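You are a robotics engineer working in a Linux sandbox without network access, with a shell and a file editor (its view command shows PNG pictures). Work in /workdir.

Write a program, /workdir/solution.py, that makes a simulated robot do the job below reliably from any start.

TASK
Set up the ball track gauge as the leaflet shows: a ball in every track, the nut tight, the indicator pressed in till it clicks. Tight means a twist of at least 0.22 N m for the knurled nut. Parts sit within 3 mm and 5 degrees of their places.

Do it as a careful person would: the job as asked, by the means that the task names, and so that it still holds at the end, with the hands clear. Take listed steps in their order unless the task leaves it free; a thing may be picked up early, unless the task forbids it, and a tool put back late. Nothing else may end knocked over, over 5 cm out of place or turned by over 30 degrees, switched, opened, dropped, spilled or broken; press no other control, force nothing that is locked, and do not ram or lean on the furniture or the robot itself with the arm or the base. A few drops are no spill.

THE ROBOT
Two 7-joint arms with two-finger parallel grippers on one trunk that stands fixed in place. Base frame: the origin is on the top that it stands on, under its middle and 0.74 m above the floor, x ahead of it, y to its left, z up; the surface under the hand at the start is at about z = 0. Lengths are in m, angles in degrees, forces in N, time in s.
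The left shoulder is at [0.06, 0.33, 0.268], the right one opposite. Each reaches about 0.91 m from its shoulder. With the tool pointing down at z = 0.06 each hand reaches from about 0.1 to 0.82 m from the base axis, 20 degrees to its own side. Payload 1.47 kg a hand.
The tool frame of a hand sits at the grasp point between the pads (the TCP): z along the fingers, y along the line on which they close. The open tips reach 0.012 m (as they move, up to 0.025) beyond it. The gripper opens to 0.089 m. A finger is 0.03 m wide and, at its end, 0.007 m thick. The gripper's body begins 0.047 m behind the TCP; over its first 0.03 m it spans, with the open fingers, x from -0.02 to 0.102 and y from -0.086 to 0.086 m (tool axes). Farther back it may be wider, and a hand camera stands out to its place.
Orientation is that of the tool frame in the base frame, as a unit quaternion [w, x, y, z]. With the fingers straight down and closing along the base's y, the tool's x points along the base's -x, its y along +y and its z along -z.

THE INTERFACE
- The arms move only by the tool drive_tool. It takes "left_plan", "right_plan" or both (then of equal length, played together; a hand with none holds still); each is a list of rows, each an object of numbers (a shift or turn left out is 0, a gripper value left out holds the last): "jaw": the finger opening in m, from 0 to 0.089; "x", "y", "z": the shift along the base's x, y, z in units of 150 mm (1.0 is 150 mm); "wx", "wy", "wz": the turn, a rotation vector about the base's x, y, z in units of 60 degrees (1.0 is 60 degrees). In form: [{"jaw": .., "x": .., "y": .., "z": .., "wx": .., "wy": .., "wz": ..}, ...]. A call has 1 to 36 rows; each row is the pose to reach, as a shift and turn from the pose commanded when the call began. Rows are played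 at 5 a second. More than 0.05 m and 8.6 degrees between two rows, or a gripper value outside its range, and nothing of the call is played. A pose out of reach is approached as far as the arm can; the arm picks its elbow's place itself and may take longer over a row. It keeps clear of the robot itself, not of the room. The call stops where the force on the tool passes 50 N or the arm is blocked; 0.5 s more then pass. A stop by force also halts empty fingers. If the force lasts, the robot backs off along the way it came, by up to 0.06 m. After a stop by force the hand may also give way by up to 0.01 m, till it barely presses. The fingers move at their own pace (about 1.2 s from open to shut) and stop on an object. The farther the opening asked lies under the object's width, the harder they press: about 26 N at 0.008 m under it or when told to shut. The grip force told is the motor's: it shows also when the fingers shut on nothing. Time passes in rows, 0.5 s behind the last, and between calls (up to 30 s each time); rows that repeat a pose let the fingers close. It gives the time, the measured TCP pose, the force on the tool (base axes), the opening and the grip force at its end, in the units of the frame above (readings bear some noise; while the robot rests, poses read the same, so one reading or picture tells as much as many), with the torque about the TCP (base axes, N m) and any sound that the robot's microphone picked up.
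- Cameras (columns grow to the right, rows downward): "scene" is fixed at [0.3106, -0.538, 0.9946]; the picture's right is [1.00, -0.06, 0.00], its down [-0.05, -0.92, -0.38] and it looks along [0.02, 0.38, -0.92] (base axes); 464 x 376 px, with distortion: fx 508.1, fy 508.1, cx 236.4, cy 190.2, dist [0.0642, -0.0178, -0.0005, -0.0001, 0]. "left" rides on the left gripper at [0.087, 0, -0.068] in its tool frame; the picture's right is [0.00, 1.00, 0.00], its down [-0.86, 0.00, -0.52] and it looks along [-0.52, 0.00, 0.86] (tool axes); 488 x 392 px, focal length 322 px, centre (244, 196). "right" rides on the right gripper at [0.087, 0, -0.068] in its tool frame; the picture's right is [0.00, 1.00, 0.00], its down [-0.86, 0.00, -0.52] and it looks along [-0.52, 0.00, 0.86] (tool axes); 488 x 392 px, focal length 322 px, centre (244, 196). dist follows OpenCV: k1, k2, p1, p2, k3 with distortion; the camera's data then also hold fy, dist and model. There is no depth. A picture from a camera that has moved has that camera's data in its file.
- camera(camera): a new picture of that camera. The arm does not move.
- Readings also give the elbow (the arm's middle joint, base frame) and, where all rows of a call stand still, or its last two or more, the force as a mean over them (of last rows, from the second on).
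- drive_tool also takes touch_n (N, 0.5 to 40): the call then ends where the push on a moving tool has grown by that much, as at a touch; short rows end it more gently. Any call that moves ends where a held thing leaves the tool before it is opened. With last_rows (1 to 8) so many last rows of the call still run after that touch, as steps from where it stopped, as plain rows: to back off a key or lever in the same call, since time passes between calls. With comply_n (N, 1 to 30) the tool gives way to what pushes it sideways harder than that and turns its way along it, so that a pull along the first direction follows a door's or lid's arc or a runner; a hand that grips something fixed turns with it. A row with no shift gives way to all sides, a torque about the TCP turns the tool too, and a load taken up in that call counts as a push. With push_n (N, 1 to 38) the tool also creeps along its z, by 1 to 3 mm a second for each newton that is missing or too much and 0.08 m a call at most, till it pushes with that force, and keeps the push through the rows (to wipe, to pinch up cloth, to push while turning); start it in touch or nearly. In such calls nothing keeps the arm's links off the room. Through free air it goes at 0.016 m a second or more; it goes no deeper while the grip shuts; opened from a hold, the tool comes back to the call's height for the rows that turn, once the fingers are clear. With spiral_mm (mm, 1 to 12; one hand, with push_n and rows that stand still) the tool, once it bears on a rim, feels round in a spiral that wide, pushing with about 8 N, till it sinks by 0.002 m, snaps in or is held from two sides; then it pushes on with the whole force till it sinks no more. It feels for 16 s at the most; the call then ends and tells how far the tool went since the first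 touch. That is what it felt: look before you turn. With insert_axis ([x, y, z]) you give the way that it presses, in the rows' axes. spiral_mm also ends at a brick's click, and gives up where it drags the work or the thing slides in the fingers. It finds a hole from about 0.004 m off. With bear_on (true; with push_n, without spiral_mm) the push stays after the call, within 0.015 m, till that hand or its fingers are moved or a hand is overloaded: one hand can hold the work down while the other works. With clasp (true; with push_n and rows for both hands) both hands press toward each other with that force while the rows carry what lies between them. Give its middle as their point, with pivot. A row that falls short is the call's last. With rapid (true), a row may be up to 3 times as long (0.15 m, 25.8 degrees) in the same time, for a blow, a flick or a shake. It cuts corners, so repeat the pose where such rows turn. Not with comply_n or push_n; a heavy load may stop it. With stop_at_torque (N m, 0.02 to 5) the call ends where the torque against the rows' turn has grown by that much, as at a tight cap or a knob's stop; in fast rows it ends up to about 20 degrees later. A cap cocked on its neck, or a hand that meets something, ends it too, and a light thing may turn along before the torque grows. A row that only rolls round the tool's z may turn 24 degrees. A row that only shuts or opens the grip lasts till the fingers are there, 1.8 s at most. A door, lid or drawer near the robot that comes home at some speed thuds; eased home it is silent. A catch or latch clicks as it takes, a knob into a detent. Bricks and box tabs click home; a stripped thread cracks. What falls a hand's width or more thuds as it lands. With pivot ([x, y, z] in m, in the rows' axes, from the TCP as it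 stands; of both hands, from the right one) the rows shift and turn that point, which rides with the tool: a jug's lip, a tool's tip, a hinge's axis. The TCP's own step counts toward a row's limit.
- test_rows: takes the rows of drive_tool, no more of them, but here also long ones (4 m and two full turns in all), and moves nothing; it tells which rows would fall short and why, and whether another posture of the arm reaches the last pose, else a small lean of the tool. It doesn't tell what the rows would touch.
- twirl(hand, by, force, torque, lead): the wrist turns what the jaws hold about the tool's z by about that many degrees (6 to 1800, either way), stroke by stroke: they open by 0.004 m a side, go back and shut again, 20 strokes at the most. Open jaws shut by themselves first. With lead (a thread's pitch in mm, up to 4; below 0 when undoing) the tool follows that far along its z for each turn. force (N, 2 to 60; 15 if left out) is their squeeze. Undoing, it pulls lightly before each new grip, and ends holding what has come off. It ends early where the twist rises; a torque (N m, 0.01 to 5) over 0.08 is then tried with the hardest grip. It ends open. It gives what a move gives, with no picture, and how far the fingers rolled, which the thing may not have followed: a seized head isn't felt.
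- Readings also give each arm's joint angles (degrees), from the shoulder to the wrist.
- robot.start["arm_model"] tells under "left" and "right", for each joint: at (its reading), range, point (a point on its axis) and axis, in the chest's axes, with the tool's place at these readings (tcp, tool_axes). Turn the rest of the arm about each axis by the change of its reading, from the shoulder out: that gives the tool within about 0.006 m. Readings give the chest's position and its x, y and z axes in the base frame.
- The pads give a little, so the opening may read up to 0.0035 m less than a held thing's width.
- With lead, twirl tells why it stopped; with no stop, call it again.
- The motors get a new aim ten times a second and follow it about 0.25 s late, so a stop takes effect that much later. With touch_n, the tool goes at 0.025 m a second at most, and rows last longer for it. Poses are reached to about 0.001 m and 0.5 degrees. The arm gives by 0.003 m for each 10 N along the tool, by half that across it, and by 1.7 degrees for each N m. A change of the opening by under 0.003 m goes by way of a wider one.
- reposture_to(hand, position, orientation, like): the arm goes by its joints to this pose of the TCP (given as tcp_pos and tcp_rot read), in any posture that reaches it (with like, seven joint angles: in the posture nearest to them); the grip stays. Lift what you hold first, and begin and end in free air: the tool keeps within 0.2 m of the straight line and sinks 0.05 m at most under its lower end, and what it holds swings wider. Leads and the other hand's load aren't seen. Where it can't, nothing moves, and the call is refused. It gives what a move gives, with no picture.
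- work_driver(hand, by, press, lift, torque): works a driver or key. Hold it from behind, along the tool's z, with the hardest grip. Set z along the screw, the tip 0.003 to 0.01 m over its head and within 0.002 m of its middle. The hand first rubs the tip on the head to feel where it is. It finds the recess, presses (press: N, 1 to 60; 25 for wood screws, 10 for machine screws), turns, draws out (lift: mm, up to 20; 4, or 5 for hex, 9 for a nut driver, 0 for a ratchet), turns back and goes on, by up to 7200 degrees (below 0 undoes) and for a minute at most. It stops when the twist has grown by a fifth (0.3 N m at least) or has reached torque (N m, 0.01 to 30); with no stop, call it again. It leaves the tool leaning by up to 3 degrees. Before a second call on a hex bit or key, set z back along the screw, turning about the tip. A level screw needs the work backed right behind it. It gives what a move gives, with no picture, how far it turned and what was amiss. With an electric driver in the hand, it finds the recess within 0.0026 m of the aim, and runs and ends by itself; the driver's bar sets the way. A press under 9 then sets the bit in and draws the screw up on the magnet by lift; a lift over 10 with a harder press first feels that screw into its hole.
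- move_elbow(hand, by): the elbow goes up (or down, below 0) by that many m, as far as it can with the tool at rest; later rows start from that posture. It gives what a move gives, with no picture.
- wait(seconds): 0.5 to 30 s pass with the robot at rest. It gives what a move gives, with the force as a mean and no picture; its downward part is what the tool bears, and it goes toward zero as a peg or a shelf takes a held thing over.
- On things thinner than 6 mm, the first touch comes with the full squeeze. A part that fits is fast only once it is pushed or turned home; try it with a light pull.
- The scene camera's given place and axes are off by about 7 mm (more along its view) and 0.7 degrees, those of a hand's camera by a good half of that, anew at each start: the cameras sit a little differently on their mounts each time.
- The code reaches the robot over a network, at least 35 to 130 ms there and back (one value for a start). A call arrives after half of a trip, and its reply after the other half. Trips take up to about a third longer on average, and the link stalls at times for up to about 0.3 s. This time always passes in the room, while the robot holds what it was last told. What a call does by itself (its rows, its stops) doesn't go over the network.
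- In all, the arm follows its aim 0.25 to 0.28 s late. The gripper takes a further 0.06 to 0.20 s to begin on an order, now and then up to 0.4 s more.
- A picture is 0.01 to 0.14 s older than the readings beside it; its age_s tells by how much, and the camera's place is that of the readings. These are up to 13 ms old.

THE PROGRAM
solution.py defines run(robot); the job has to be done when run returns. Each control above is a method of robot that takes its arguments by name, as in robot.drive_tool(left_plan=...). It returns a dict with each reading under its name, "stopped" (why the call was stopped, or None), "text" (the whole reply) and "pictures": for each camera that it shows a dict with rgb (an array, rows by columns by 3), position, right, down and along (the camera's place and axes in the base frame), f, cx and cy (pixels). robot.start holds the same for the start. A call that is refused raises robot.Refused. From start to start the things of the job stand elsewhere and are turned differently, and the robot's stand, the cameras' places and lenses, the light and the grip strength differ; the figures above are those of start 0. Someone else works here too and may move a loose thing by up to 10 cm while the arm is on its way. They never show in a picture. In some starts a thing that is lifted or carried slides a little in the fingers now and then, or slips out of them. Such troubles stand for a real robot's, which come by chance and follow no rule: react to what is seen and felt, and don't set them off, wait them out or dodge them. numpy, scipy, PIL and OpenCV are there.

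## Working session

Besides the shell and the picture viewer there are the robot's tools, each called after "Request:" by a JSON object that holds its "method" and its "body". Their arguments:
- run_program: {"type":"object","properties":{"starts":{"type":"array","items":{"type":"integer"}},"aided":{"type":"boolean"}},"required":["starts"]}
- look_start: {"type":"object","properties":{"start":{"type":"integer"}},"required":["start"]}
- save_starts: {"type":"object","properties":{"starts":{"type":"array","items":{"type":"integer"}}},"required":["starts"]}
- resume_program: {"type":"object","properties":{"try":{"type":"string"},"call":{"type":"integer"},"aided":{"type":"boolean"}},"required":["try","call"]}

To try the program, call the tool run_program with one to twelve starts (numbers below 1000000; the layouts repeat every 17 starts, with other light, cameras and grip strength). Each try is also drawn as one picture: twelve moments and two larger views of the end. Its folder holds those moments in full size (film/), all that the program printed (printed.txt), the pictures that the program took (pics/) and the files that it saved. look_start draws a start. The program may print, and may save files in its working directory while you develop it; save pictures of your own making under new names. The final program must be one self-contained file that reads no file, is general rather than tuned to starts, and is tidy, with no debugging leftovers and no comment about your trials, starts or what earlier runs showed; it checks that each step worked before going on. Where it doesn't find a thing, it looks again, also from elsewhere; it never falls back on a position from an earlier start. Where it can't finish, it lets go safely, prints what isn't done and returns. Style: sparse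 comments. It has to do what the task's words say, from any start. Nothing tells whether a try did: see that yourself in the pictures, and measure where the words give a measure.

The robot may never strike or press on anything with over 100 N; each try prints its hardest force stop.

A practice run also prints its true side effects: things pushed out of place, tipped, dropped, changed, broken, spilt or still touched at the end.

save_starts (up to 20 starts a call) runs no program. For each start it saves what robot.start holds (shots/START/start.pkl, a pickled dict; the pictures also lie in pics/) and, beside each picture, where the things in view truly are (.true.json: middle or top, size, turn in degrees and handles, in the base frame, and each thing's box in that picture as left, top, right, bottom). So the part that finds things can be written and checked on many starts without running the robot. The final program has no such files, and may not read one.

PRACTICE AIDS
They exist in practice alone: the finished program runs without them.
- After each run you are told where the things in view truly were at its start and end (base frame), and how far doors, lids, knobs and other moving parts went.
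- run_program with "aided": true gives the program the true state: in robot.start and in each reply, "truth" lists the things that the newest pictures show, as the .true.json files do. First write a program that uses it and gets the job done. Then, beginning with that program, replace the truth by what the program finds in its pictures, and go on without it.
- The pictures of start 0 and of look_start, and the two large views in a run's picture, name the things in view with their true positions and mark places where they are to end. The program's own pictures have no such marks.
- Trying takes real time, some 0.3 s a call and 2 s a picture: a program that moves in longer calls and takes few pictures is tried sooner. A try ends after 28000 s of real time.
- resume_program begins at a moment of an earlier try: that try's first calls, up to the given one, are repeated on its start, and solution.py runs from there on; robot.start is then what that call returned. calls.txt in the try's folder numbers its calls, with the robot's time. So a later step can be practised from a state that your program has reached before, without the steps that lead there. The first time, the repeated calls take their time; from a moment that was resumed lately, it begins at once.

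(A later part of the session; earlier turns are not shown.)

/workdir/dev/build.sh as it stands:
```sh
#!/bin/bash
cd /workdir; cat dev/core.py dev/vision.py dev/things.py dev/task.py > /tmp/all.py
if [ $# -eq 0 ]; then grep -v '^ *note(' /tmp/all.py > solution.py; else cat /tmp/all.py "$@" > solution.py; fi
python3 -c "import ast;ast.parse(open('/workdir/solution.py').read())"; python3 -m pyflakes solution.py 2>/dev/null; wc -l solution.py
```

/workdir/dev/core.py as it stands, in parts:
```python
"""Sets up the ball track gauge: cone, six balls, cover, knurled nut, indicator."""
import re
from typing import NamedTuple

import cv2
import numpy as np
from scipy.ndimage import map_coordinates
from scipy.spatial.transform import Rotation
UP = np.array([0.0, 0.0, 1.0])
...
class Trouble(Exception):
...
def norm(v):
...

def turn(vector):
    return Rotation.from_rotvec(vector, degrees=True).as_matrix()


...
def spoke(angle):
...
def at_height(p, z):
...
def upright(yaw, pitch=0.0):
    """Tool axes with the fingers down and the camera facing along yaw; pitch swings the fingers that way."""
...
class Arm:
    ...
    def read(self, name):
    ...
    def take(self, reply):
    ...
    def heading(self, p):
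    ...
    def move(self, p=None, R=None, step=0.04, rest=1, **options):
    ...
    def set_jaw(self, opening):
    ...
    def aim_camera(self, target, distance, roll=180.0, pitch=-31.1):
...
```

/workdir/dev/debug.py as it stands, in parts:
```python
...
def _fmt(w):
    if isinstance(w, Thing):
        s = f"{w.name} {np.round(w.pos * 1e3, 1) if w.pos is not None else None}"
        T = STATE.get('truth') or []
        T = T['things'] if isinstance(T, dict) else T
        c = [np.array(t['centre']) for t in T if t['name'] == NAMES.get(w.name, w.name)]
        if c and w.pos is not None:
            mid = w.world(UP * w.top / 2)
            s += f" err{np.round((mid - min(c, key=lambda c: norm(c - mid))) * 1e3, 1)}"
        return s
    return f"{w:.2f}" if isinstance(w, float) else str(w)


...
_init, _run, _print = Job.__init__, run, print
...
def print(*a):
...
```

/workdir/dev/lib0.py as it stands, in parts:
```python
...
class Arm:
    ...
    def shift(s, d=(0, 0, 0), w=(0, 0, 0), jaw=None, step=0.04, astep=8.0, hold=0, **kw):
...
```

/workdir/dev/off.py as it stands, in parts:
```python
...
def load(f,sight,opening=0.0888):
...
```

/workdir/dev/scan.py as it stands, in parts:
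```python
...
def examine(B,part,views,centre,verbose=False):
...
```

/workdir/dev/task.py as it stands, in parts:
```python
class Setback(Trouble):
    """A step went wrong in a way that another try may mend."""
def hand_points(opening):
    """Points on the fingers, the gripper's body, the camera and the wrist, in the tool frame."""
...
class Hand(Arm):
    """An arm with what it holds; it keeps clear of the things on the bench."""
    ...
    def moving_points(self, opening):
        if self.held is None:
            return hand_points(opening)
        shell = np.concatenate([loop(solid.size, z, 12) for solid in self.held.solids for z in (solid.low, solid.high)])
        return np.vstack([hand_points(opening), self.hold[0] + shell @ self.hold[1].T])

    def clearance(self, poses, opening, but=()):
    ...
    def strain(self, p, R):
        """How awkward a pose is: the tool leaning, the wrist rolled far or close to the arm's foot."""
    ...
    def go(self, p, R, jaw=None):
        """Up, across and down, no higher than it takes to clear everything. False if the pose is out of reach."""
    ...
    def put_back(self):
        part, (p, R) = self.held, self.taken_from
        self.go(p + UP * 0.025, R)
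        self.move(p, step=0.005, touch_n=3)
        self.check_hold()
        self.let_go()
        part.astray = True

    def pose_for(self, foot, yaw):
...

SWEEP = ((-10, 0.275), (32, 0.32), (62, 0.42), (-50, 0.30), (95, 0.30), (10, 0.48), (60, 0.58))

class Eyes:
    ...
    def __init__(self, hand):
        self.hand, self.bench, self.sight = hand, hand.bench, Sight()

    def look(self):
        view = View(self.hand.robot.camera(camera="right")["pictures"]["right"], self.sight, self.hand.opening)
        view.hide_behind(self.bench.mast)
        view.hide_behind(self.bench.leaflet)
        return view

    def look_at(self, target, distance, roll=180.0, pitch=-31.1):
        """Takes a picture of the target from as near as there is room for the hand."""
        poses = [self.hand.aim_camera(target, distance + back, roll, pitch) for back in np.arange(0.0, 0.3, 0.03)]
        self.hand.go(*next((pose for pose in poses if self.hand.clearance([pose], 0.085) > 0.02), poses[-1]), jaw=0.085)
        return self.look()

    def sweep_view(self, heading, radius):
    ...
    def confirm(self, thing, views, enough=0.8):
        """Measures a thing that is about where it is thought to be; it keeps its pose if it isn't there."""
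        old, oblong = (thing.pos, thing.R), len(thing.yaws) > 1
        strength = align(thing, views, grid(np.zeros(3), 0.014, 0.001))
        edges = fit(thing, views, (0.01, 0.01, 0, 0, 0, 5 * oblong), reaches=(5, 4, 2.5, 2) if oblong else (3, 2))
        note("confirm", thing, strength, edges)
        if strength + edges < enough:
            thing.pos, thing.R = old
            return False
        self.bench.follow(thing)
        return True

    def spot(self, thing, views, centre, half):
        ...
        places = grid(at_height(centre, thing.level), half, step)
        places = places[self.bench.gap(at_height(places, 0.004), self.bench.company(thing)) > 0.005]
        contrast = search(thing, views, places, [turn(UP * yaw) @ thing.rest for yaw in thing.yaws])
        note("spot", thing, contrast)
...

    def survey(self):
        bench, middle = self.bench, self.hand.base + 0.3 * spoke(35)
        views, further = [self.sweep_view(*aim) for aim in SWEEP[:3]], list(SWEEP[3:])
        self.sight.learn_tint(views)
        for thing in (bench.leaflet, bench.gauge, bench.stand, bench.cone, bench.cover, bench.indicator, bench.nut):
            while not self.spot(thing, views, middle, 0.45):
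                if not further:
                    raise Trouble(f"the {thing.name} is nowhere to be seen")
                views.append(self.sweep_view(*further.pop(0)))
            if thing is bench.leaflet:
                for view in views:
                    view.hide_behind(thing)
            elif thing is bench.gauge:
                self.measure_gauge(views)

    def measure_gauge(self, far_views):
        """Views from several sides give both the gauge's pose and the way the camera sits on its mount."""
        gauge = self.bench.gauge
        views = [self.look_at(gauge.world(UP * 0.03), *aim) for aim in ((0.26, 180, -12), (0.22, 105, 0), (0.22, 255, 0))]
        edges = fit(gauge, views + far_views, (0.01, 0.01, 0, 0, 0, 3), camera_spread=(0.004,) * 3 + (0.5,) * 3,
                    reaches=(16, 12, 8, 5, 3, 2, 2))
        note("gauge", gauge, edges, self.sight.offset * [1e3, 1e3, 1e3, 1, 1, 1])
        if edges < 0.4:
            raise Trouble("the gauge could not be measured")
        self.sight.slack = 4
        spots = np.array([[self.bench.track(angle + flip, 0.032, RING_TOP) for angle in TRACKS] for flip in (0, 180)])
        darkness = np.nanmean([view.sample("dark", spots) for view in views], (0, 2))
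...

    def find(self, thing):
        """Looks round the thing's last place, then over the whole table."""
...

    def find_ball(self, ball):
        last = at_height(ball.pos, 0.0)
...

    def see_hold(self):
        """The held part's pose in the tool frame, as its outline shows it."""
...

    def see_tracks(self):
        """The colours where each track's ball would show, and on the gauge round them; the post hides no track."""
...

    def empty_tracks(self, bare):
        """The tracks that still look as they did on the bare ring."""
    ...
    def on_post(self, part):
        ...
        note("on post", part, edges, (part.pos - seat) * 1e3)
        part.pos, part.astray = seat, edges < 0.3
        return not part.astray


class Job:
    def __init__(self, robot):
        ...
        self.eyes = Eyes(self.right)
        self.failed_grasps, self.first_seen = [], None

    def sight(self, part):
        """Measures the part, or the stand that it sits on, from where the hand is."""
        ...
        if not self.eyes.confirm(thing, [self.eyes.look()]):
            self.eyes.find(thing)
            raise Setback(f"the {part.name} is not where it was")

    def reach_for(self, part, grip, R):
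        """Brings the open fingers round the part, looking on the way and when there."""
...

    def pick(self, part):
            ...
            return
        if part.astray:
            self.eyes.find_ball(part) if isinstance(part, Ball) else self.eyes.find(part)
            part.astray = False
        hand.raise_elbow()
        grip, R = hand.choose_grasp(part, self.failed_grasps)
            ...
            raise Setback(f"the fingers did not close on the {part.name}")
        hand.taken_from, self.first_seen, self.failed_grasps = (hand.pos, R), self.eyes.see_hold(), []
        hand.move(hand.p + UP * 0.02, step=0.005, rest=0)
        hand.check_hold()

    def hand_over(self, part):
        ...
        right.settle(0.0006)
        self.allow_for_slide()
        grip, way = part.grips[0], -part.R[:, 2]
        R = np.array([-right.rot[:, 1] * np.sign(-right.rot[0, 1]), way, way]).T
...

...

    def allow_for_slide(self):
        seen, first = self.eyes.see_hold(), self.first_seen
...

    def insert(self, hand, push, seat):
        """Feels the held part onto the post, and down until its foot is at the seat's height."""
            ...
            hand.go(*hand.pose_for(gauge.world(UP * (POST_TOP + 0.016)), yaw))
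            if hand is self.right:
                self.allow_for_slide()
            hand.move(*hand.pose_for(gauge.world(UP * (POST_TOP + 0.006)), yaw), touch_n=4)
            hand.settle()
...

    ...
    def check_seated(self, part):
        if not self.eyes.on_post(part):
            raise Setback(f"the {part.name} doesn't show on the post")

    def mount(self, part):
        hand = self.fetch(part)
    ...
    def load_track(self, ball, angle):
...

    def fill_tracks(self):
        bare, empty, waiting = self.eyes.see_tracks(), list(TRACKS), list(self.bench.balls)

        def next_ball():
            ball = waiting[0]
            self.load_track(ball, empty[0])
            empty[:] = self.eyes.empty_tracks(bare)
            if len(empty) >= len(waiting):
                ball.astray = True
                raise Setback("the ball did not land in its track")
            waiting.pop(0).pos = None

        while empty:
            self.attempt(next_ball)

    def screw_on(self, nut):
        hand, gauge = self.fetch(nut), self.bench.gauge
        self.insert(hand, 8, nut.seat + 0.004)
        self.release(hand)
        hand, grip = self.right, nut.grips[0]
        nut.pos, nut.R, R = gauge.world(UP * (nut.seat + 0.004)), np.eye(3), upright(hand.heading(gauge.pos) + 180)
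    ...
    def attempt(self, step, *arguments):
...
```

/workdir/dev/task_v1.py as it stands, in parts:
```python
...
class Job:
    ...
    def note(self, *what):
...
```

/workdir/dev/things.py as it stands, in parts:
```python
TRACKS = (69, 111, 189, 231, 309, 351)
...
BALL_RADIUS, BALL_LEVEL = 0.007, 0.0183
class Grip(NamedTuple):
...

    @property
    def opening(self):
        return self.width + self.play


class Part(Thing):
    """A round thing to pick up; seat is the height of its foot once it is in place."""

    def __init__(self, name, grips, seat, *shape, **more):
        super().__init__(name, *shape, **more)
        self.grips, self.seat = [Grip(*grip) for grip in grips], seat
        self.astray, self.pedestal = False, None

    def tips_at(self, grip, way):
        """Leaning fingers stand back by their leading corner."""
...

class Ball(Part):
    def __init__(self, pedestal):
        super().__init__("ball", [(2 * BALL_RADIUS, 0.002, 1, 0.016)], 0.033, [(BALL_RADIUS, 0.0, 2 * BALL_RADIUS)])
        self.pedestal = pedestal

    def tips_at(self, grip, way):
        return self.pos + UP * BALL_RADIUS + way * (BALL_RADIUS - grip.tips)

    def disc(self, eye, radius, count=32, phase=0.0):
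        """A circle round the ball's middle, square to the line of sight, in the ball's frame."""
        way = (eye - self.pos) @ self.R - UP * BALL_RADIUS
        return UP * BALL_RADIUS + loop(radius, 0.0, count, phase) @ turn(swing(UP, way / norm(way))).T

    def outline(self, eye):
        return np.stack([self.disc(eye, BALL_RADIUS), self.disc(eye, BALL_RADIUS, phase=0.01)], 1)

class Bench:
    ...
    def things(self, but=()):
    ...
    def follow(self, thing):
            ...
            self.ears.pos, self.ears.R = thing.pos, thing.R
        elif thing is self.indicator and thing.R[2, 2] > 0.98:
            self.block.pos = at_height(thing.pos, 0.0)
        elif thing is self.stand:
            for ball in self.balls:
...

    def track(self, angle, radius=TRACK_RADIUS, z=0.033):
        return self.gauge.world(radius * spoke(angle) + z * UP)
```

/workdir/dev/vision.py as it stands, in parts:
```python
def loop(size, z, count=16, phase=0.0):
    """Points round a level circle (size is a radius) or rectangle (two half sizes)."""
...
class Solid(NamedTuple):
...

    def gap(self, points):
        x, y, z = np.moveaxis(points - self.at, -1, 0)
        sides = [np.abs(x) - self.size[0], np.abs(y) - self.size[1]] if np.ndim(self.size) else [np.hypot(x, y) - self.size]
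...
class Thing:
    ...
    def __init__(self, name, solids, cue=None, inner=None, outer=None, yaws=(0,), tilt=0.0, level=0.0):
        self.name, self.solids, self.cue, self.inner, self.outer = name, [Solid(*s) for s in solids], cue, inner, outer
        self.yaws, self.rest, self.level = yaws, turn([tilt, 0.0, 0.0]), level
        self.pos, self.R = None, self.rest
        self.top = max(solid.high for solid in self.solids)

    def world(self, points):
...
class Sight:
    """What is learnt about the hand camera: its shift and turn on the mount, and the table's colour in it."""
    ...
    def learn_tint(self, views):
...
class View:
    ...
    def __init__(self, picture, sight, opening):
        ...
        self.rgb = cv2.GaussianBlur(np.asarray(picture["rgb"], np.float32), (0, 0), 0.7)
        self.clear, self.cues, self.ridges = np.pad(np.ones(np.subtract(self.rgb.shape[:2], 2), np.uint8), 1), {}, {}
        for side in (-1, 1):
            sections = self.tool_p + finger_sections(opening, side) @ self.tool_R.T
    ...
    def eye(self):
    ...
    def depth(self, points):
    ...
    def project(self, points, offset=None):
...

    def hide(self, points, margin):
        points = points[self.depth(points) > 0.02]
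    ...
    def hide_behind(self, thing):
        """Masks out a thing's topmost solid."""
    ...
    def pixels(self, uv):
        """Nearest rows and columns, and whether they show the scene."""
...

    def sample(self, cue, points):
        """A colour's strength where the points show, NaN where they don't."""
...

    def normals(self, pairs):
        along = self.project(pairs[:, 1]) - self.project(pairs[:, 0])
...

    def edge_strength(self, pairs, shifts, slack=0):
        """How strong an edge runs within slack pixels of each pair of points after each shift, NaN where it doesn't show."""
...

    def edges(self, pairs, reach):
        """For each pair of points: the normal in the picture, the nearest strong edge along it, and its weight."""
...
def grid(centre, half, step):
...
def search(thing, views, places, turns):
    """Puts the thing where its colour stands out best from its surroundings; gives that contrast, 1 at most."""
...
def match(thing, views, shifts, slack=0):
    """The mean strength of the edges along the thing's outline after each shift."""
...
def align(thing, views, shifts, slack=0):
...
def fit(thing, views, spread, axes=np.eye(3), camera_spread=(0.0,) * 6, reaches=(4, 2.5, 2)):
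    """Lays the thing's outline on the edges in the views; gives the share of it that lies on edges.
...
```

View /workdir/view/a.png

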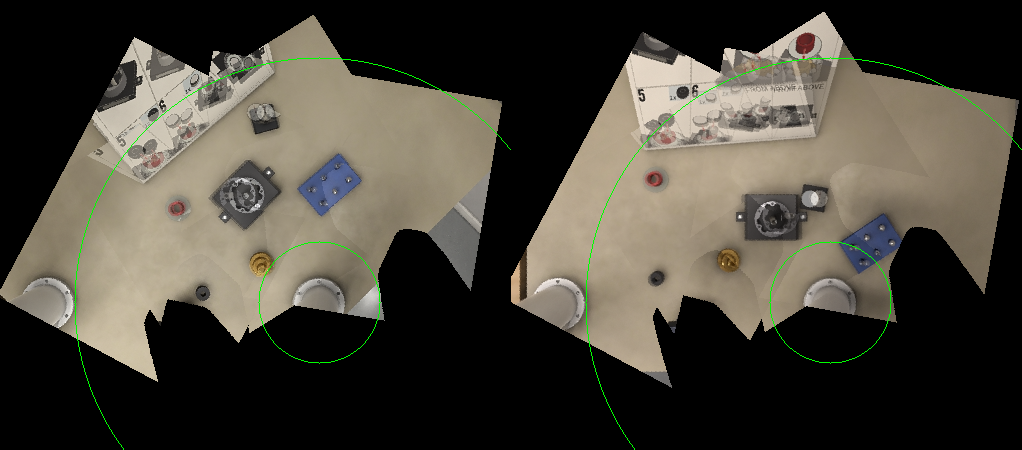

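```bash
cd /workdir && python3 - <<'E'
p='dev/vision.py'; s=open(p).read()
a=s.index('    def sample(self'); b=s.index('    def normals(')
s=s[:a]+'''    @cached_property
    def cues(self):
        """Maps of how strongly each colour shows."""
        r, g, b = np.moveaxis(np.log(cv2.GaussianBlur(self.rgb, (0, 0), 0.8) + 8) - self.sight.tint, -1, 0)
        shades = {"gold": (g - b - 0.1) / 0.2, "red": (r - g + np.minimum(b - g, 0) - 0.06) / 0.2,
                  "blue": (b - r - 0.3) / 0.2, "grey": (b - r - 0.02) / 0.06}
        cues, light = {name: np.clip(shade, 0, 1) for name, shade in shades.items()}, (r + g + b) / 1.2
        dark = np.median(light[self.clear > 0]) - light
        return dict(cues, light=light, dark=dark, plain=1 - np.max([cues["gold"], cues["red"], cues["blue"], dark - 1], 0))

    def sample(self, cue, points):
        """A colour's strength where the points show, NaN where they don't."""
        index, shown = self.pixels(self.project(points))
        return np.where(shown, self.cues[cue][index], np.nan)

'''+s[b:]
a=s.index('    def edge_strength('); b=s.index('    def edges(self')
s=s[:a]+'''    def ridges(self, slack):
        """For edges in 18 directions, maps of their strength within slack pixels; NaN where the scene doesn't show."""
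        if slack not in self.known_ridges:
            down, right = np.gradient(np.log(cv2.GaussianBlur(self.rgb, (0, 0), 1.0) + 25), axis=(0, 1))
            slopes = np.array([np.linalg.norm(right * x + down * y, axis=-1) for x, y, _ in map(spoke, range(0, 180, 10))])
            ridges = np.tanh(np.maximum(slopes - 1.5 * np.roll(slopes, 9, 0), 0) / 0.07).astype(np.float32)
            self.known_ridges[slack] = np.where(self.clear > 0, maximum_filter(ridges, (1, 2 * slack + 1, 2 * slack + 1)), np.nan)
        return self.known_ridges[slack]

    def edge_strength(self, pairs, shifts, slack):
        """How strong an edge runs along each pair of points after each shift."""
        middle, normal, (rows, columns) = pairs[:, 0].mean(0), self.normals(pairs), self.clear.shape
        uv, moves = self.project(pairs[:, 0]) + 0.5, self.project(middle + shifts) - self.project(middle)
        u, v = (np.clip(uv[:, k] + moves[:, k, None], 0, size - 1).astype(int) for k, size in enumerate((columns, rows)))
        ways = np.round(np.degrees(np.arctan2(normal[:, 1], normal[:, 0])) / 10).astype(int) % 18
        return self.ridges(slack).take((ways * rows + v) * columns + u)

    def changes(self, old, hue):
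        """The strengths and places of the two spots, best of this hue, with most edges that an older view from here lacks."""
        corners = np.array([self.ground(self.centre + step) for step in loop(150.0, 0.0, 4)[:, :2]])
        warp = cv2.getPerspectiveTransform(*(view.project(corners).astype(np.float32) for view in (old, self)))
        before = [cv2.warpPerspective(ridge, warp, self.clear.shape[::-1], borderValue=1.0) for ridge in old.ridges(2)]
        fresh = np.nan_to_num((self.ridges(0) - before).max(0) - 0.15).clip(0) * (old.clear > 0)
        width = 0.012 * self.f / self.depth(self.ground(self.centre))
        weight = width * gaussian_filter(fresh, width) * (0.25 + gaussian_filter(self.cues[hue].clip(0, 1), width / 2))
        peaks = np.argwhere(weight == maximum_filter(weight, int(4 * width)))
        return [(weight[v, u], self.ground([u, v])) for v, u in peaks[np.argsort(-weight[tuple(peaks.T)])[:2]]]

'''+s[b:]
s=s.replace('''        self.clear, self.cues, self.ridges = np.pad(np.ones(np.subtract(self.rgb.shape[:2], 2), np.uint8), 1), {}, {}
''','''        self.clear, self.known_ridges = np.pad(np.ones(np.subtract(self.rgb.shape[:2], 2), np.uint8), 1), {}
''')
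s=s.replace('''    def hide(self, points, margin):''','''    def ground(self, uv):
        """The point on the table that a pixel looks at."""
        way = self.given_axes @ turn(self.sight.offset[3:]) @ np.r_[(uv - self.centre) / self.f, 1.0]
        return self.eye - way * self.eye[2] / way[2]

    def hide(self, points, margin):''')
s=s.replace('''    def outline(self, eye):
        """The pairs of points on the edges''','''    def shell(self):
        """Points on the rims, in the thing's frame."""
        return np.concatenate([loop(solid.size, z, 12) + solid.at for solid in self.solids for z in (solid.low, solid.high)])

    def outline(self, eye):
        """The pairs of points on the edges''')
s=s.replace('''    def gap(self, points):
        """Signed distance''','''    @property
    def middle(self):
        return self.world(UP * self.top / 2)

    def gap(self, points):
        """Signed distance''')
open(p,'w').write(s)

p='dev/core.py'; s=open(p).read()
s=s.replace("import re\n","import re\nfrom functools import cached_property\n").replace("import map_coordinates","import gaussian_filter, map_coordinates, maximum_filter")
open(p,'w').write(s)

p='dev/things.py'; s=open(p).read()
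s=s.replace('''    """A round thing to pick up; seat is the height of its foot once it is in place."""

''','''    """A round thing to pick up; seat is the height of its foot once it is in place."""
    tumbles = [turn(UP * 137.5 * k) @ turn([0, np.degrees(np.arccos(z)), 0]) for k, z in enumerate(np.linspace(1, -1, 120))]
    leeway = (0.004, 0.004, 0.004, 15, 15, 0)

''')
s=s.replace('''        self.astray, self.pedestal = False, None

''','''        self.astray, self.pedestal, self.hue = False, None, self.cue if self.cue in ("gold", "red", "dark") else "plain"

    def lay(self, middle, R):
        self.pos, self.R = middle - R[:, 2] * self.top / 2, R

''')
s=s.replace('''class Ball(Part):
    def __init__(self, pedestal):
        super().__init__("ball", [(2 * BALL_RADIUS, 0.002, 1, 0.016)], 0.033, [(BALL_RADIUS, 0.0, 2 * BALL_RADIUS)])
        self.pedestal = pedestal
''','''class Ball(Part):
    tumbles, leeway = [np.eye(3)], (0.004, 0.004, 0, 0, 0, 0)

    def __init__(self, pedestal):
        super().__init__("ball", [(2 * BALL_RADIUS, 0.002, 1, 0.016)], 0.033, [(BALL_RADIUS, 0.0, 2 * BALL_RADIUS)],
                         inner=loop(0.003, BALL_RADIUS))
        self.pedestal = pedestal

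    def shell(self):
        return np.vstack([loop(BALL_RADIUS * np.sin(a), BALL_RADIUS * (1 - np.cos(a)), 8) for a in np.radians([0, 45, 90])])
''')
s=s.replace('''        elif thing is self.indicator and thing.R[2, 2] > 0.98:
            self.block.pos = at_height(thing.pos, 0.0)
''','')
s=s.replace('''    def track(self, angle''','''    def landing(self, start, end):
        """Where the line from start to end, on the table, first comes close to something."""
        points = np.linspace(start, end, 200)
        return points[np.argmax(np.minimum(self.gap(points, (self.mast, self.leaflet)), points[:, 2] - 0.007) < 0.008)]

    def misfit(self, part, shifts):
        """How far the part would hover over, or sink into, what it lies on after each shift; it may sit on the post or in its stand."""
        points = part.world(part.shell()) + shifts[:, None]
        gap = np.minimum(self.gap(points, (part,)), points[..., 2]).min(1)
        offsets = [np.linalg.norm((part.pos + shifts - thing.pos)[:, :2], axis=1) for thing in (self.gauge, self.block)]
        return np.where(np.min(offsets, 0) < 0.004, 0.0, np.abs(gap))

    def track(self, angle''')
open(p,'w').write(s)

p='dev/task.py'; s=open(p).read()
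s=s.replace('''        shell = np.concatenate([loop(solid.size, z, 12) for solid in self.held.solids for z in (solid.low, solid.high)])
        return np.vstack([hand_points(opening), self.hold[0] + shell @ self.hold[1].T])''','''        return np.vstack([hand_points(opening), self.hold[0] + self.held.shell() @ self.hold[1].T])''')
s=s.replace('''SWEEP = ((-10, 0.275), (32, 0.32), (62, 0.42), (-50, 0.30), (95, 0.30), (10, 0.48), (60, 0.58))''','''SWEEP = ((-10, 0.275), (32, 0.32), (62, 0.42), (92, 0.28), (60, 0.58), (10, 0.48), (-50, 0.30))''')
s=s.replace('''        self.hand, self.bench, self.sight = hand, hand.bench, Sight()
''','''        self.hand, self.bench, self.sight = hand, hand.bench, Sight()
        self.latest, self.gauge_view, self.overviews = None, None, []
''')
s=s.replace('''        view.hide_behind(self.bench.leaflet)
        return view
''','''        view.hide_behind(self.bench.leaflet)
        self.latest = view
        return view
''')
s=s.replace('''        poses = [self.hand.aim_camera(target, distance + back, roll, pitch) for back in np.arange(0.0, 0.3, 0.03)]
''','''        poses = [self.hand.aim_camera(target, distance + back, roll, slant)
                 for back in np.arange(0.0, 0.3, 0.03) for slant in (pitch, -31.1)]
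''')
a=s.index('    def survey(self)'); b=s.index('    def measure_gauge(')
s=s[:a]+'''    def survey(self):
        bench, middle = self.bench, self.hand.base + 0.3 * spoke(35)
        self.overviews = views = [self.sweep_view(*aim) for aim in SWEEP[:4]]
        self.sight.learn_tint(views)
        for thing in (bench.leaflet, bench.gauge, bench.stand, bench.cone, bench.cover, bench.indicator, bench.nut):
            while not self.spot(thing, views, middle, 0.45):
                if len(views) == len(SWEEP):
                    raise Trouble(f"the {thing.name} is nowhere to be seen")
                views.append(self.sweep_view(*SWEEP[len(views)]))
            if thing is bench.leaflet:
                for view in views:
                    view.hide_behind(thing)
            elif thing is bench.gauge:
                self.measure_gauge(views)
            elif thing is bench.indicator:
                search(bench.block, views, np.array([at_height(thing.pos, 0.0)]), bench.block.turns)
        for view in views:
            view.hide(bench.gauge.world(np.vstack([loop(0.04, 0.03), loop(0.022, 0.11)])), 3)
            for ball in bench.balls:
                view.hide(ball.world(ball.shell()), 5)

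'''+s[b:]
s=s.replace('''for aim in ((0.26, 180, -12), (0.22, 105, 0), (0.22, 255, 0))]''','''for aim in ((0.22, 255, 0), (0.22, 105, 0), (0.26, 180, -12))]''')
s=s.replace('''        self.sight.slack = 4
''','''        self.sight.slack, self.gauge_view = 4, self.latest
''')
s=s.replace("[turn(UP * yaw) @ thing.rest for yaw in thing.yaws])","thing.turns)").replace("len(thing.yaws)","len(thing.turns)")
a=s.index('    def find_ball('); b=s.index('    def see_tracks(')
s=s[:a]+'''    def examine(self, part, place):
        """Looks at a place from three sides, and fits the part there whichever way up; gives how well it fits."""
        views = [self.look_at(place, 0.24, roll, 0) for roll in (110, 180, 250)]
        shifts, guesses, poses = grid(np.zeros(3), 0.026, 0.001), [], []
        for view in views:
            found = []
            for R in part.tumbles:
                part.lay(place, R)
                found.append((align(part, [view], shifts, 1), part.middle, R))
            for _, middle, R in heapq.nlargest(8, found, key=first):
                part.lay(middle, R)
                slides = (view.eye - middle) * ((np.arange(0.005, 0.11, 0.001) - middle[2]) / (view.eye - middle)[2])[:, None]
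                scores = match(part, views, slides, 1) - 15 * self.bench.misfit(part, slides)
                guesses.append((scores.max(), middle + slides[scores.argmax()], R))
        for _, middle, R in heapq.nlargest(12, guesses, key=first):
            part.lay(middle, R)
            edges = fit(part, views, part.leeway, R, reaches=(5, 4, 3, 2, 2))
            hue = np.ma.masked_invalid([view.sample(part.hue, part.world(part.inner)) for view in views]).clip(0, 1).mean() or 0.0
            doubt = 30 * max(0.0, self.bench.misfit(part, np.zeros((1, 3)))[0] - 0.0025) + max(0.0, 0.5 - hue)
            poses.append((edges - doubt, part.middle, part.R))
        return max(poses, key=first)

    def locate(self, part):
        """Finds a part that has been moved or has fallen, by what is new in pictures retaken from earlier poses."""
        last, part.pos, clues = part.middle, None, []
        for old in [self.gauge_view, *self.overviews]:
            self.hand.go(old.tool_p, old.tool_R, jaw=0.085)
            clues += [(weight, self.bench.landing(old.eye, spot)) for weight, spot in self.look().changes(old, part.hue)]
        note("clues", *[f"{weight:.2f} {place * 1e3}" for weight, place in sorted(clues, key=first)[::-1][:6]])
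        places = [place for weight, place in heapq.nlargest(5, clues, key=first) if weight > 0.05]
        places.insert(2, self.bench.landing(last, at_height(last, 0.0)))
        best = (0.0, last, part.R)
        while places and best[0] < 0.62:
            place = places.pop(0)
            places = [other for other in places if norm((other - place)[:2]) > 0.015]
            best, part.pos = max(best, self.examine(part, place), key=first), None
            note("examined", place * 1e3, float(best[0]), best[1] * 1e3, best[2][:, 2])
        part.lay(*(best[1:] if best[0] > 0.48 else (last, part.R)))
        note("located", part)
        if not best[0] > 0.48:
            raise Setback(f"the {part.name} is nowhere to be seen")
        part.astray = False

'''+s[b:]
s=s.replace('''        part.pos, part.astray = seat, edges < 0.3
        return not part.astray''','''        part.pos, part.astray = seat, edges < 0.45
        return not part.astray''')
s=s.replace('''        self.failed_grasps, self.first_seen = [], None
''','''        self.failed_grasps = []
''')
s=s.replace('''            self.eyes.find(thing)
            raise Setback''','''            part.astray = True
            raise Setback''')
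s=s.replace('''        if part.astray:
            self.eyes.find_ball(part) if isinstance(part, Ball) else self.eyes.find(part)
            part.astray = False
''','''        if part.astray:
            self.look_for(part)
''')
s=s.replace('''    def reach_for(self''','''    def look_for(self, part):
        if part.pedestal is not None:
            self.eyes.find(self.bench.stand)
            part.astray = False
        else:
            if part is self.bench.indicator:
                self.eyes.find(self.bench.block)
            self.eyes.locate(part)

    def reach_for(self''')
s=s.replace('''        hand.taken_from, self.first_seen, self.failed_grasps = (hand.pos, R), self.eyes.see_hold(), []
''','''        hand.taken_from, self.failed_grasps = (hand.pos, R), []
''')
a=s.index('    def allow_for_slide('); b=s.index('    def insert(')
s=s[:a]+s[b:]
s=s.replace('''            if hand is self.right:
                self.allow_for_slide()
''','').replace('''        self.allow_for_slide()
''','')
s=s.replace('''            raise Setback(f"the {part.name} doesn't show on the post")
''','''            raise Setback(f"the {part.name} doesn't show on the post")
        self.eyes.gauge_view = self.eyes.latest
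''')
a=s.index('    def fill_tracks('); b=s.index('    def screw_on(')
s=s[:a]+'''    def fill_tracks(self):
        bare, empty, waiting = self.eyes.see_tracks(), list(TRACKS), list(self.bench.balls)

        def next_ball():
            ball = waiting[0]
            try:
                self.load_track(ball, empty[0])
            except Setback as setback:
                if not ball.astray:
                    raise
                print(setback)
            empty[:], ball.astray = self.eyes.empty_tracks(bare), True
            if len(empty) >= len(waiting):
                raise Setback("the ball is not in a track")
            waiting.pop(0).pos, self.eyes.gauge_view = None, self.eyes.latest

        while waiting:
            self.attempt(next_ball)

'''+s[b:]
open(p,'w').write(s)
p='dev/vision.py'; s=open(p).read()
s=s.replace('''        self.yaws, self.rest, self.level = yaws, turn([tilt, 0.0, 0.0]), level
        self.pos, self.R = None, self.rest
''','''        self.turns, self.level = [turn(UP * yaw) @ turn([tilt, 0.0, 0.0]) for yaw in yaws], level
        self.pos, self.R = None, self.turns[0]
''')
open(p,'w').write(s)
p='dev/core.py'; s=open(p).read()
s=s.replace("import re\n","import heapq\nimport re\n").replace('''def turn(vector):''','''def first(items):
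    return items[0]


def turn(vector):''')
open(p,'w').write(s)
E
cat > dev/x3.py <<'E'


# forced drops during the carry: DROPS lists the parts, each let go once
DROPS = list(globals().get('DROP_LIST', ['cone', 'ball', 'cover', 'nut', 'indicator']))
_rng = np.random.default_rng(int(time.time() * 1000) % 100000)
_go = Hand.go


def _drop_go(self, p, R, jaw=None):
    part = self.held
    if part is None or part.name not in DROPS or self.side == 'left':
        return _go(self, p, R, jaw)
    DROPS.remove(part.name)
    t = _rng.uniform(*globals().get('DROP_T', (0.0, 0.9)))
    tilt = _rng.choice(globals().get('DROP_TILT', [0, 0, 30, 50])) * (part.name != 'ball')
    spot = self.p + (p - self.p) * t
    spot[2] = min(p[2] + 0.01, self.p[2] + 0.05 + 0.1 * t) if norm((spot - p)[:2]) > 0.06 else p[2] + 0.005
    Rs = [upright(self.heading(spot) + roll, -tilt) for roll in _rng.permutation([90, 135, 225, 270])]
    Rs = [r for r in Rs if self.clearance([(spot, r)], 0.06) > 0.012 and self.strain(spot, r) < 5] if tilt else []
    _go(self, spot, Rs[0] if Rs else self.R)
    self.held, part.astray = None, True
    self.set_jaw(0.075)
    self.move(self.p + UP * 0.02)
    _print('X drop', part.name, 't%.1f' % t, 'tilt', tilt if Rs else 0)
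    raise Setback('dropped')


Hand.go = _drop_go
E
sed -i 's/mid = w.world(UP \* w.top \/ 2)/mid = w.middle/' dev/debug.py; dev/build.sh dev/debug.py dev/x3.py
```

```text
1266 solution.py
```

Request:
{"method": "run_program", "body": {"starts": [38,40], "aided": true}}

```text
start 38: the program ran to its end; ended at 518 s after 194 calls; force stops 0; side effects: none; picture: runs/025_start38/film.png
truly, at the start (base frame, m): gauge cone middle [0.162, -0.219, 0.023], turned -103.0 degrees; steel ball middle [0.337, -0.35, 0.025], turned -111.0 degrees; steel ball middle [0.376, -0.365, 0.025], turned -111.0 degrees; steel ball middle [0.416, -0.38, 0.025], turned -111.0 degrees; steel ball middle [0.352, -0.31, 0.025], turned -111.0 degrees; steel ball middle [0.392, -0.325, 0.025], turned -111.0 degrees; steel ball middle [0.431, -0.341, 0.025], turned -111.0 degrees; ball cover middle [0.174, 0.083, 0.011], turned -157.0 degrees; knurled nut middle [0.153, -0.082, 0.008], turned -172.0 degrees; round indicator middle [0.433, -0.22, 0.031], turned -17.0 degrees; ball stand middle [0.384, -0.345, 0.01], turned -21.0 degrees; leaflet middle [0.571, -0.011, 0.133], turned -47.0 degrees; indicator stand middle [0.433, -0.22, 0.013], turned -17.0 degrees
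truly, at the end (base frame, m): gauge cone middle [0.227, -0.109, 0.021], turned 128.0 degrees; steel ball middle [0.337, -0.35, 0.025], turned -111.0 degrees; steel ball middle [0.376, -0.365, 0.025], turned -111.0 degrees; steel ball middle [0.416, -0.38, 0.025], turned -111.0 degrees; steel ball middle [0.352, -0.31, 0.025], turned -111.0 degrees; steel ball middle [0.392, -0.325, 0.025], turned -111.0 degrees; steel ball middle [0.431, -0.341, 0.025], turned -111.0 degrees; ball cover middle [0.174, 0.083, 0.011], turned -157.0 degrees; knurled nut middle [0.142, -0.073, 0.008], turned -163.0 degrees; round indicator middle [0.433, -0.22, 0.031], turned -17.0 degrees; ball stand middle [0.384, -0.345, 0.01], turned -21.0 degrees; indicator stand middle [0.433, -0.22, 0.013], turned -17.0 degrees
the cone is not where it was; trying again
X drop cone t0.3 tilt 50
dropped; trying again
the left hand could not take the cone; trying again
the left hand could not take the cone; trying again
the left hand could not take the cone; trying again
the arm was stopped on its way; trying again
Stopped because it kept going wrong. Not done: the cone, the balls, the cover, the nut, the indicator.
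cpu 145 clock 518.0 calls 194 views 59

start 40: the program ran to its end; ended at 873 s after 301 calls; force stops 0; side effects: none; picture: runs/025_start40/film.png
truly, at the start (base frame, m): gauge cone middle [0.212, -0.006, 0.023], turned 155.0 degrees; steel ball middle [0.218, -0.4, 0.025], turned -167.0 degrees; steel ball middle [0.227, -0.441, 0.025], turned -167.0 degrees; steel ball middle [0.236, -0.482, 0.025], turned -167.0 degrees; steel ball middle [0.259, -0.391, 0.025], turned -167.0 degrees; steel ball middle [0.268, -0.432, 0.025], turned -167.0 degrees; steel ball middle [0.277, -0.473, 0.025], turned -167.0 degrees; ball cover middle [0.383, 0.098, 0.011], turned 147.0 degrees; round indicator middle [0.367, -0.317, 0.031], turned -89.0 degrees; leaflet middle [0.529, -0.18, 0.133], turned -86.0 degrees; ball stand middle [0.247, -0.437, 0.01], turned -77.0 degrees
truly, at the end (base frame, m): gauge cone middle [0.27, -0.187, 0.041], turned 142.0 degrees; steel ball middle [0.267, -0.215, 0.04], turned -66.0 degrees; steel ball middle [0.296, -0.176, 0.04], turned -71.0 degrees; steel ball middle [0.248, -0.204, 0.04], turned -124.0 degrees; steel ball middle [0.296, -0.198, 0.04], turned 154.0 degrees; ball cover middle [0.27, -0.188, 0.058], turned 133.0 degrees; knurled nut middle [0.27, -0.187, 0.077], turned -130.0 degrees; round indicator middle [0.367, -0.317, 0.031], turned -89.0 degrees; ball stand middle [0.247, -0.437, 0.01], turned -77.0 degrees; indicator stand middle [0.367, -0.317, 0.013], turned -89.0 degrees; leaflet middle [0.529, -0.18, 0.133], turned -86.0 degrees
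X drop cone t0.4 tilt 0
dropped; trying again
X drop ball t0.6 tilt 0
dropped
the ball is not in a track; trying again
X drop cover t0.6 tilt 0
dropped; trying again
X drop nut t0.7 tilt 0
dropped; trying again
Stopped because the nut did not come tight. Not done: the nut, the indicator.
cpu 125 clock 873.0 calls 301 views 82
```

```bash
cd /workdir && cat > dev/lg.sh <<'E'
#!/bin/bash
# lg.sh run [from] [to] : compact log
sed -n "${2:-1},${3:-\$}p" /workdir/runs/$1/log.txt | sed -E 's/ +/ /g; s/\[ /[/g; s/ \]/]/g; s/([0-9])\.[0-9]+([] ])/\1\2/g3; s/drive_tool/dt/; s/out of reach, approached as far as the arm can/OOR/; s/the arm would meet the robot.s body/SELF/' | cut -c1-${W:-210}
E
cat > dev/lg.sh <<'E'
#!/bin/bash
sed -n "${2:-1},${3:-\$}p" /workdir/runs/$1/log.txt | sed -E 's/ +/ /g; s/\[ /[/g; s/ \]/]/g; s/([0-9]{2,})\.[0-9]*/\1/g; s/drive_tool/dt/; s/out of reach, approached as far as the arm can/OOR/; s/the arm would meet the robot.s body/SELF/; s/the push on the tool had grown by/push/; s/stopped in row/STOP/' | cut -c1-${W:-210}
E
chmod +x dev/lg.sh; dev/lg.sh 025_start38 16 60 | grep -v "test_rows"; echo; dev/lg.sh 025_start40 | grep -E "clues|examined|located|twirl|inserted nut|grasp nut"
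```

```text
 54 c19 v6 grasp cone 1 [48 0.15 0. 180 0. 20] [25 -35 9.2 157 8.1 45 -6.3]
 69 c21 v7 confirm cone [164 -233 0.] err[-44 65 -1.3] 0.06 0.05
 69 c21 v7 PRINT the cone is not where it was; trying again
 87 c31 v12 clues 8.02 [202 -304 14] 6.71 [215 -312 14] 5.76 [215 -293 14] 5.39 [196 -295 14] 0.07 [80 441 14] 0.04 [115 -297 14]
 102 c37 v15 examined [202 -304 14] 0.80 [208 -302 23] [-0. 0.01 1.]
 102 c37 v15 located cone [209 -302 1.4] err[-1. -0.3 0.1]
 102 c38 v15 grasp cone 1 [10 0.15 0. 182 -0.85 14] [31 -74 -9.1 176 -9.2 77 -49]
 125 c40 v16 confirm cone [209 -302 1.4] err[-1. -0.6 0.1] 0.60 0.71
 127 c42 v17 confirm cone [208 -302 1.4] err[-1.4 -0.4 0.1] 0.56 0.69
 127 c42 v17 miss [-0.69 0.17 -0.79]
 139 c48 v17 dt heard: thud right [250 -251 164] F [-1.0, 0.8, -0.5] w 0.0754
 140 c49 v17 PRINT dropped; trying again
 159 c59 v22 clues 4.41 [240 -113 14] 4.07 [222 -115 14] 3.91 [219 -105 14] 3.07 [222 -87 14] 0.72 [145 -66 21] 0.52 [135 -70 21]
 171 c65 v25 examined [240 -113 14] 0.78 [227 -106 19] [-0.52 -0.7 -0.49]
 171 c65 v25 located cone [238 -91 30] err[-0.9 0.2 -0.3]
 171 c66 v25 grasp cone -1 [53 0.3 0.03 172 -12 3.65] [42 -29 14 157 8.9 52 -70]
 193 c68 v26 confirm cone [238 -91 30] err[-0.8 -0. -0.3] 0.67 0.69
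 196 c70 v27 confirm cone [238 -92 30] err[-1. -0.6 -0.3] 0.75 0.73
 196 c70 v27 miss [-0.56 0.13 0.61]
 218 c77 v27 dt the left forearm leant on something, up to 69 N | hardest press of base, trunk or arm so far: 67 N | stops so far: 1 | STOP 24 (left hand): the arm was blocked (forearm on something outside) lef
 219 c78 v27 dt the left forearm leant on something, up to 53 N | hardest press of base, trunk or arm so far: 67 N | stops so far: 2 | STOP 3 (left hand): the arm was blocked (forearm on something outside); lef
 220 c79 v27 dt the left forearm leant on something, up to 9 N | hardest press of base, trunk or arm so far: 67 N | stops so far: 2 left [271 79 220] F [0.4, 0.3, -0.4] w 0.0441
 226 c80 v27 dt hardest press of base, trunk or arm so far: 67 N | stops so far: 2 left [214 174 638] F [0.6, 0.5, 0.5] w 0.0441
 233 c81 v27 dt hardest press of base, trunk or arm so far: 67 N | stops so far: 2 right [237 -89 102] F [-0.8, 0.1, -3.3] w 0.0554
 235 c82 v27 dt hardest press of base, trunk or arm so far: 67 N | stops so far: 2 right [236 -89 65] F [-0.1, -0.5, -4.6] w 0.0554
 237 c83 v27 dt touch_n=3 hardest press of base, trunk or arm so far: 67 N | stops so far: 2 right [237 -89 42] F [0.5, 0.6, -3.6] w 0.0554
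 238 c84 v27 dt hardest press of base, trunk or arm so far: 67 N | stops so far: 2 right [237 -89 40] F [0.3, 0.7, -0.2] w 0.0684
 238 c84 v27 PRINT the left hand could not take the cone; trying again
 241 c85 v27 dt hardest press of base, trunk or arm so far: 67 N | stops so far: 2 right [330 -144 190] F [0.8, -0.2, -0.2] w 0.0851
 245 c87 v28 dt hardest press of base, trunk or arm so far: 67 N | stops so far: 2 right [292 -370 376] F [0.5, -0.8, -0.4] w 0.0851
 248 c89 v29 dt hardest press of base, trunk or arm so far: 67 N | stops so far: 2 right [298 -180 375] F [-0.9, -0.3, -0.6] w 0.0851
 251 c91 v30 dt hardest press of base, trunk or arm so far: 67 N | stops so far: 2 right [237 7.3 378] F [0.8, 0.5, 0.1] w 0.0851
 254 c93 v31 dt hardest press of base, trunk or arm so far: 67 N | stops so far: 2 right [51 -87 375] F [0.5, 0.3, -1.0] w 0.0851
 254 c94 v32 clues 4.61 [239 -113 14] 4.07 [222 -113 14] 3.77 [220 -104 14] 3.01 [223 -87 14] 0.70 [143 -66 21] 0.52 [135 -71 21]
 260 c95 v32 dt hardest press of base, trunk or arm so far: 67 N | stops so far: 2 right [274 -126 151] F [-0.1, 0.2, -0.5] w 0.0851
 263 c97 v33 dt hardest press of base, trunk or arm so far: 67 N | stops so far: 2 right [264 -83 151] F [0.3, 0.5, 0.4] w 0.0851
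 266 c99 v34 dt hardest press of base, trunk or arm so far: 67 N | stops so far: 2 right [220 -80 151] F [0.0, 1.0, -0.4] w 0.0851
 266 c100 v35 examined [239 -113 14] 0.79 [227 -106 19] [-0.52 -0.71 -0.48]
 266 c100 v35 located cone [239 -91 30] err[-1.2 0.3 -0.2]
 284 c101 v35 move_elbow by=0.2 OOR: row 1 | hardest press of base, trunk or arm so far: 67 N | stops so far: 2 right [220 -80 151] F [0.6, 0.2, 0.1] w 0.0851
 284 c102 v35 grasp cone -1 [53 0.3 0.03 173 -12 3.7] [28 -32 28 156 18 54 -78]
 288 c103 v35 dt hardest press of base, trunk or arm so far: 67 N | stops so far: 2 right [229 -82 89] F [0.6, 1.0, 0.6] w 0.0784
 288 c104 v36 confirm cone [239 -91 30] err[-1. 0.2 -0.2] 0.66 0.67
 291 c105 v36 dt touch_n=4 hardest press of base, trunk or arm so far: 67 N | stops so far: 2 right [237 -88 40] F [-0.1, 0.4, -0.5] w 0.0784
 292 c106 v36 dt hardest press of base, trunk or arm so far: 67 N | stops so far: 2 right [237 -90 41] F [0.0, -0.4, -0.2] w 0.0784

 103 c40 v13 clues 9.92 [210 -73 14] 6.58 [211 -71 14] 6.32 [191 -63 14] 5.17 [210 -60 14] 0.05 [-8.09 297 14] 0.04 [112 -364 14]
 115 c46 v16 examined [210 -73 14] 0.80 [202 -62 23] [-0. 0.01 1.]
 115 c46 v16 located cone [202 -62 1.3] err[-1.6 0.4 0.]
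 211 c91 v28 clues 2.89 [289 -310 14] 2.34 [287 -319 14] 1.91 [286 -313 14] 0.21 [-13 301 14] 0.17 [103 -369 14] 0.16 [105 -358 14]
 225 c97 v31 examined [289 -310 14] 0.60 [287 -317 5.] [0. 0. 1.]
 233 c103 v34 examined [-13 301 14] 0.60 [287 -317 5.] [0. 0. 1.]
 245 c110 v37 examined [103 -369 14] 0.60 [287 -317 5.] [0. 0. 1.]
 245 c110 v37 located ball [287 -317 -2.] err[-0.2 -2.9 -2.]
 435 c224 v63 clues 8.34 [318 -72 14] 6.03 [314 -71 14] 5.09 [324 -60 14] 3.68 [320 -68 14] 3.41 [318 -70 14] 0.06 [280 -185 90]
 448 c230 v66 examined [318 -72 14] 0.73 [315 -59 10] [0. -0. 1.]
 448 c230 v66 located cover [315 -59 -0.3] err[-1.1 0.7 -1.]
 508 c248 v69 grasp nut 1 [70 0.47 0. 180 -0. 0.] [18 -48 16 167 15 56 -12]
 542 c270 v76 clues 6.23 [322 -55 14] 5.63 [319 -50 14] 5.12 [325 -54 14] 4.63 [323 -49 14] 0.21 [354 -295 52] 0.14 [216 -248 23]
 555 c276 v79 examined [322 -55 14] 0.78 [323 -49 3.88] [0.02 -0.01 1.]
 555 c276 v79 located nut [323 -49 -3.9] err[-1.3 0.9 -4.1]
 567 c278 v79 grasp nut 1 [46 0.39 -0. 184 0.98 0.36] [27 -9.5 24 139 4.9 48 -68]
 594 c290 v81 inserted nut [269 -187 63] err[-55 -137 62] [1.25 -0.84 -10] 
 653 c295 v81 twirl by=900,force=15,torque=0.3,lead=1.0 fingers rolled: 900 | strokes: 6 right [269 -186 104] F [-0.8, -0.6, -0.1] w 0.0415
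 715 c296 v81 twirl by=900,force=15,torque=0.3,lead=1.0 fingers rolled: 900 | strokes: 6 right [269 -186 104] F [0.3, -0.2, 0.5] w 0.0415
 777 c297 v81 twirl by=900,force=15,torque=0.3,lead=1.0 fingers rolled: 900 | strokes: 6 right [269 -186 105] F [0.7, -0.3, -0.1] w 0.0421
 838 c298 v81 twirl by=900,force=15,torque=0.3,lead=1.0 fingers rolled: 900 | strokes: 6 right [270 -186 106] F [0.0, 0.2, -0.4] w 0.0408
 869 c299 v81 twirl by=900,force=15,torque=0.3,lead=1.0 fingers rolled: 200 | strokes: 2 | stopped: the grip shut on nothing right [271 -186 110] F [-1.2, -0.4, -0.1] w 0.0115
```

```bash
cd /workdir && ls runs/025_start38/film; python3 - <<'E'
import pickle, numpy as np, cv2, glob
J=pickle.load(open('runs/025_start38/joints.pkl','rb'))
for j in J:
    if 72<=j[0]<=80: print(j[0],np.round(j[2],2),np.round(j[3]).astype(int),np.round(j[4]).astype(int))
ims=[cv2.imread(f'shots/{s}/pics/000_scene.png') for s in (4,6,106,108,110,111)]
cv2.imwrite('view/a.png',np.vstack([np.hstack(ims[:3]),np.hstack(ims[3:])]))
E
cat dev/kin.py
```

```text
00_0s.png
01_19s.png
02_66s.png
03_96s.png
04_130s.png
05_156s.png
06_200s.png
07_238s.png
08_284s.png
09_377s.png
10_450s.png
11_518s.png
72 [ 0.24 -0.09  0.04] [ 13  -8  48 159 -11  32  24] [ 31 -10   9  47   3 143  -3]
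73 [ 0.24 -0.09  0.06] [ 15 -14  48 159  -2  36  17] [ 31 -10   9  47   3 143  -3]
74 [ 0.28 -0.02  0.22] [  71   38  -48  161  124  146 -170] [ 31 -10   9  47   3 143  -3]
75 [ 0.28 -0.02  0.22] [  71   38  -48  161  124  146 -170] [ 31 -10   9  47   3 143  -3]
76 [ 0.28 -0.02  0.22] [  71   38  -48  161  124  146 -170] [ 31 -10   9  47   3 143  -3]
77 [ 0.28 -0.02  0.22] [  71   38  -48  161  124  146 -170] [   4   28   -4  159   86  117 -100]
78 [ 0.28 -0.02  0.22] [  71   38  -48  161  124  146 -170] [   4   29   -4  158   86  117 -100]
79 [ 0.28 -0.02  0.22] [  71   38  -48  161  124  146 -170] [  4  18  -5 162  88 116 -93]
80 [ 0.28 -0.02  0.22] [  71   38  -48  161  124  146 -170] [ -8 -14  30  47  12 144 -14]
exec(open('/workdir/dev/off.py').read())
from scipy.optimize import least_squares
S0=pickle.load(open('/workdir/shots/3/start.pkl','rb'))
def fk(side,q,links=False):
    m=S0['arm_model'][side]; R=np.eye(3); t=np.zeros(3); pts=[]
    for a,p,d in zip(m['axis'],m['point'],np.subtract(q,m['at'])):
        a=np.array(a)/norm(a); p=np.array(p); pts.append(R@p+t+UP*.268)
        Q=turn(a*d); t=R@(p-Q@p)+t; R=R@Q
    out=R@np.array(m['tcp'])+t+UP*.268, R@np.array(m['tool_axes']).T
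    return (out+(np.array(pts),)) if links else out
def ik(side,p,R,like):
    m=S0['arm_model'][side]; lo,hi=np.array(m['range']).T
    def f(q):
        a,B=fk(side,q); return np.r_[(a-p)*1e3,turn_of(B@R.T)*3,(q-like)*.01]
    r=least_squares(f,np.clip(like,lo+1,hi-1),bounds=(lo,hi)); return r.x,norm(r.fun[:6])
if __name__=='__main__':
    for H in ([.25,0,.2],[.28,.0,.22],[.3,0,.25]):
      H=np.array(H)
      for side,s in (('right',1),('left',-1)):
        for roll in (0,45,-45,90,-90):
            R=upright(-90*s,-90)@turn(UP*roll)
            q,e=ik(side,H,R,np.array([20,0,0,40,0,0,0.]))
            print(H,side,roll,'z',R[:,2].round(),'x',R[:,0].round(1),q.round(),round(e,1),fk(side,q,True)[2][[3,4,6]].ravel())
```

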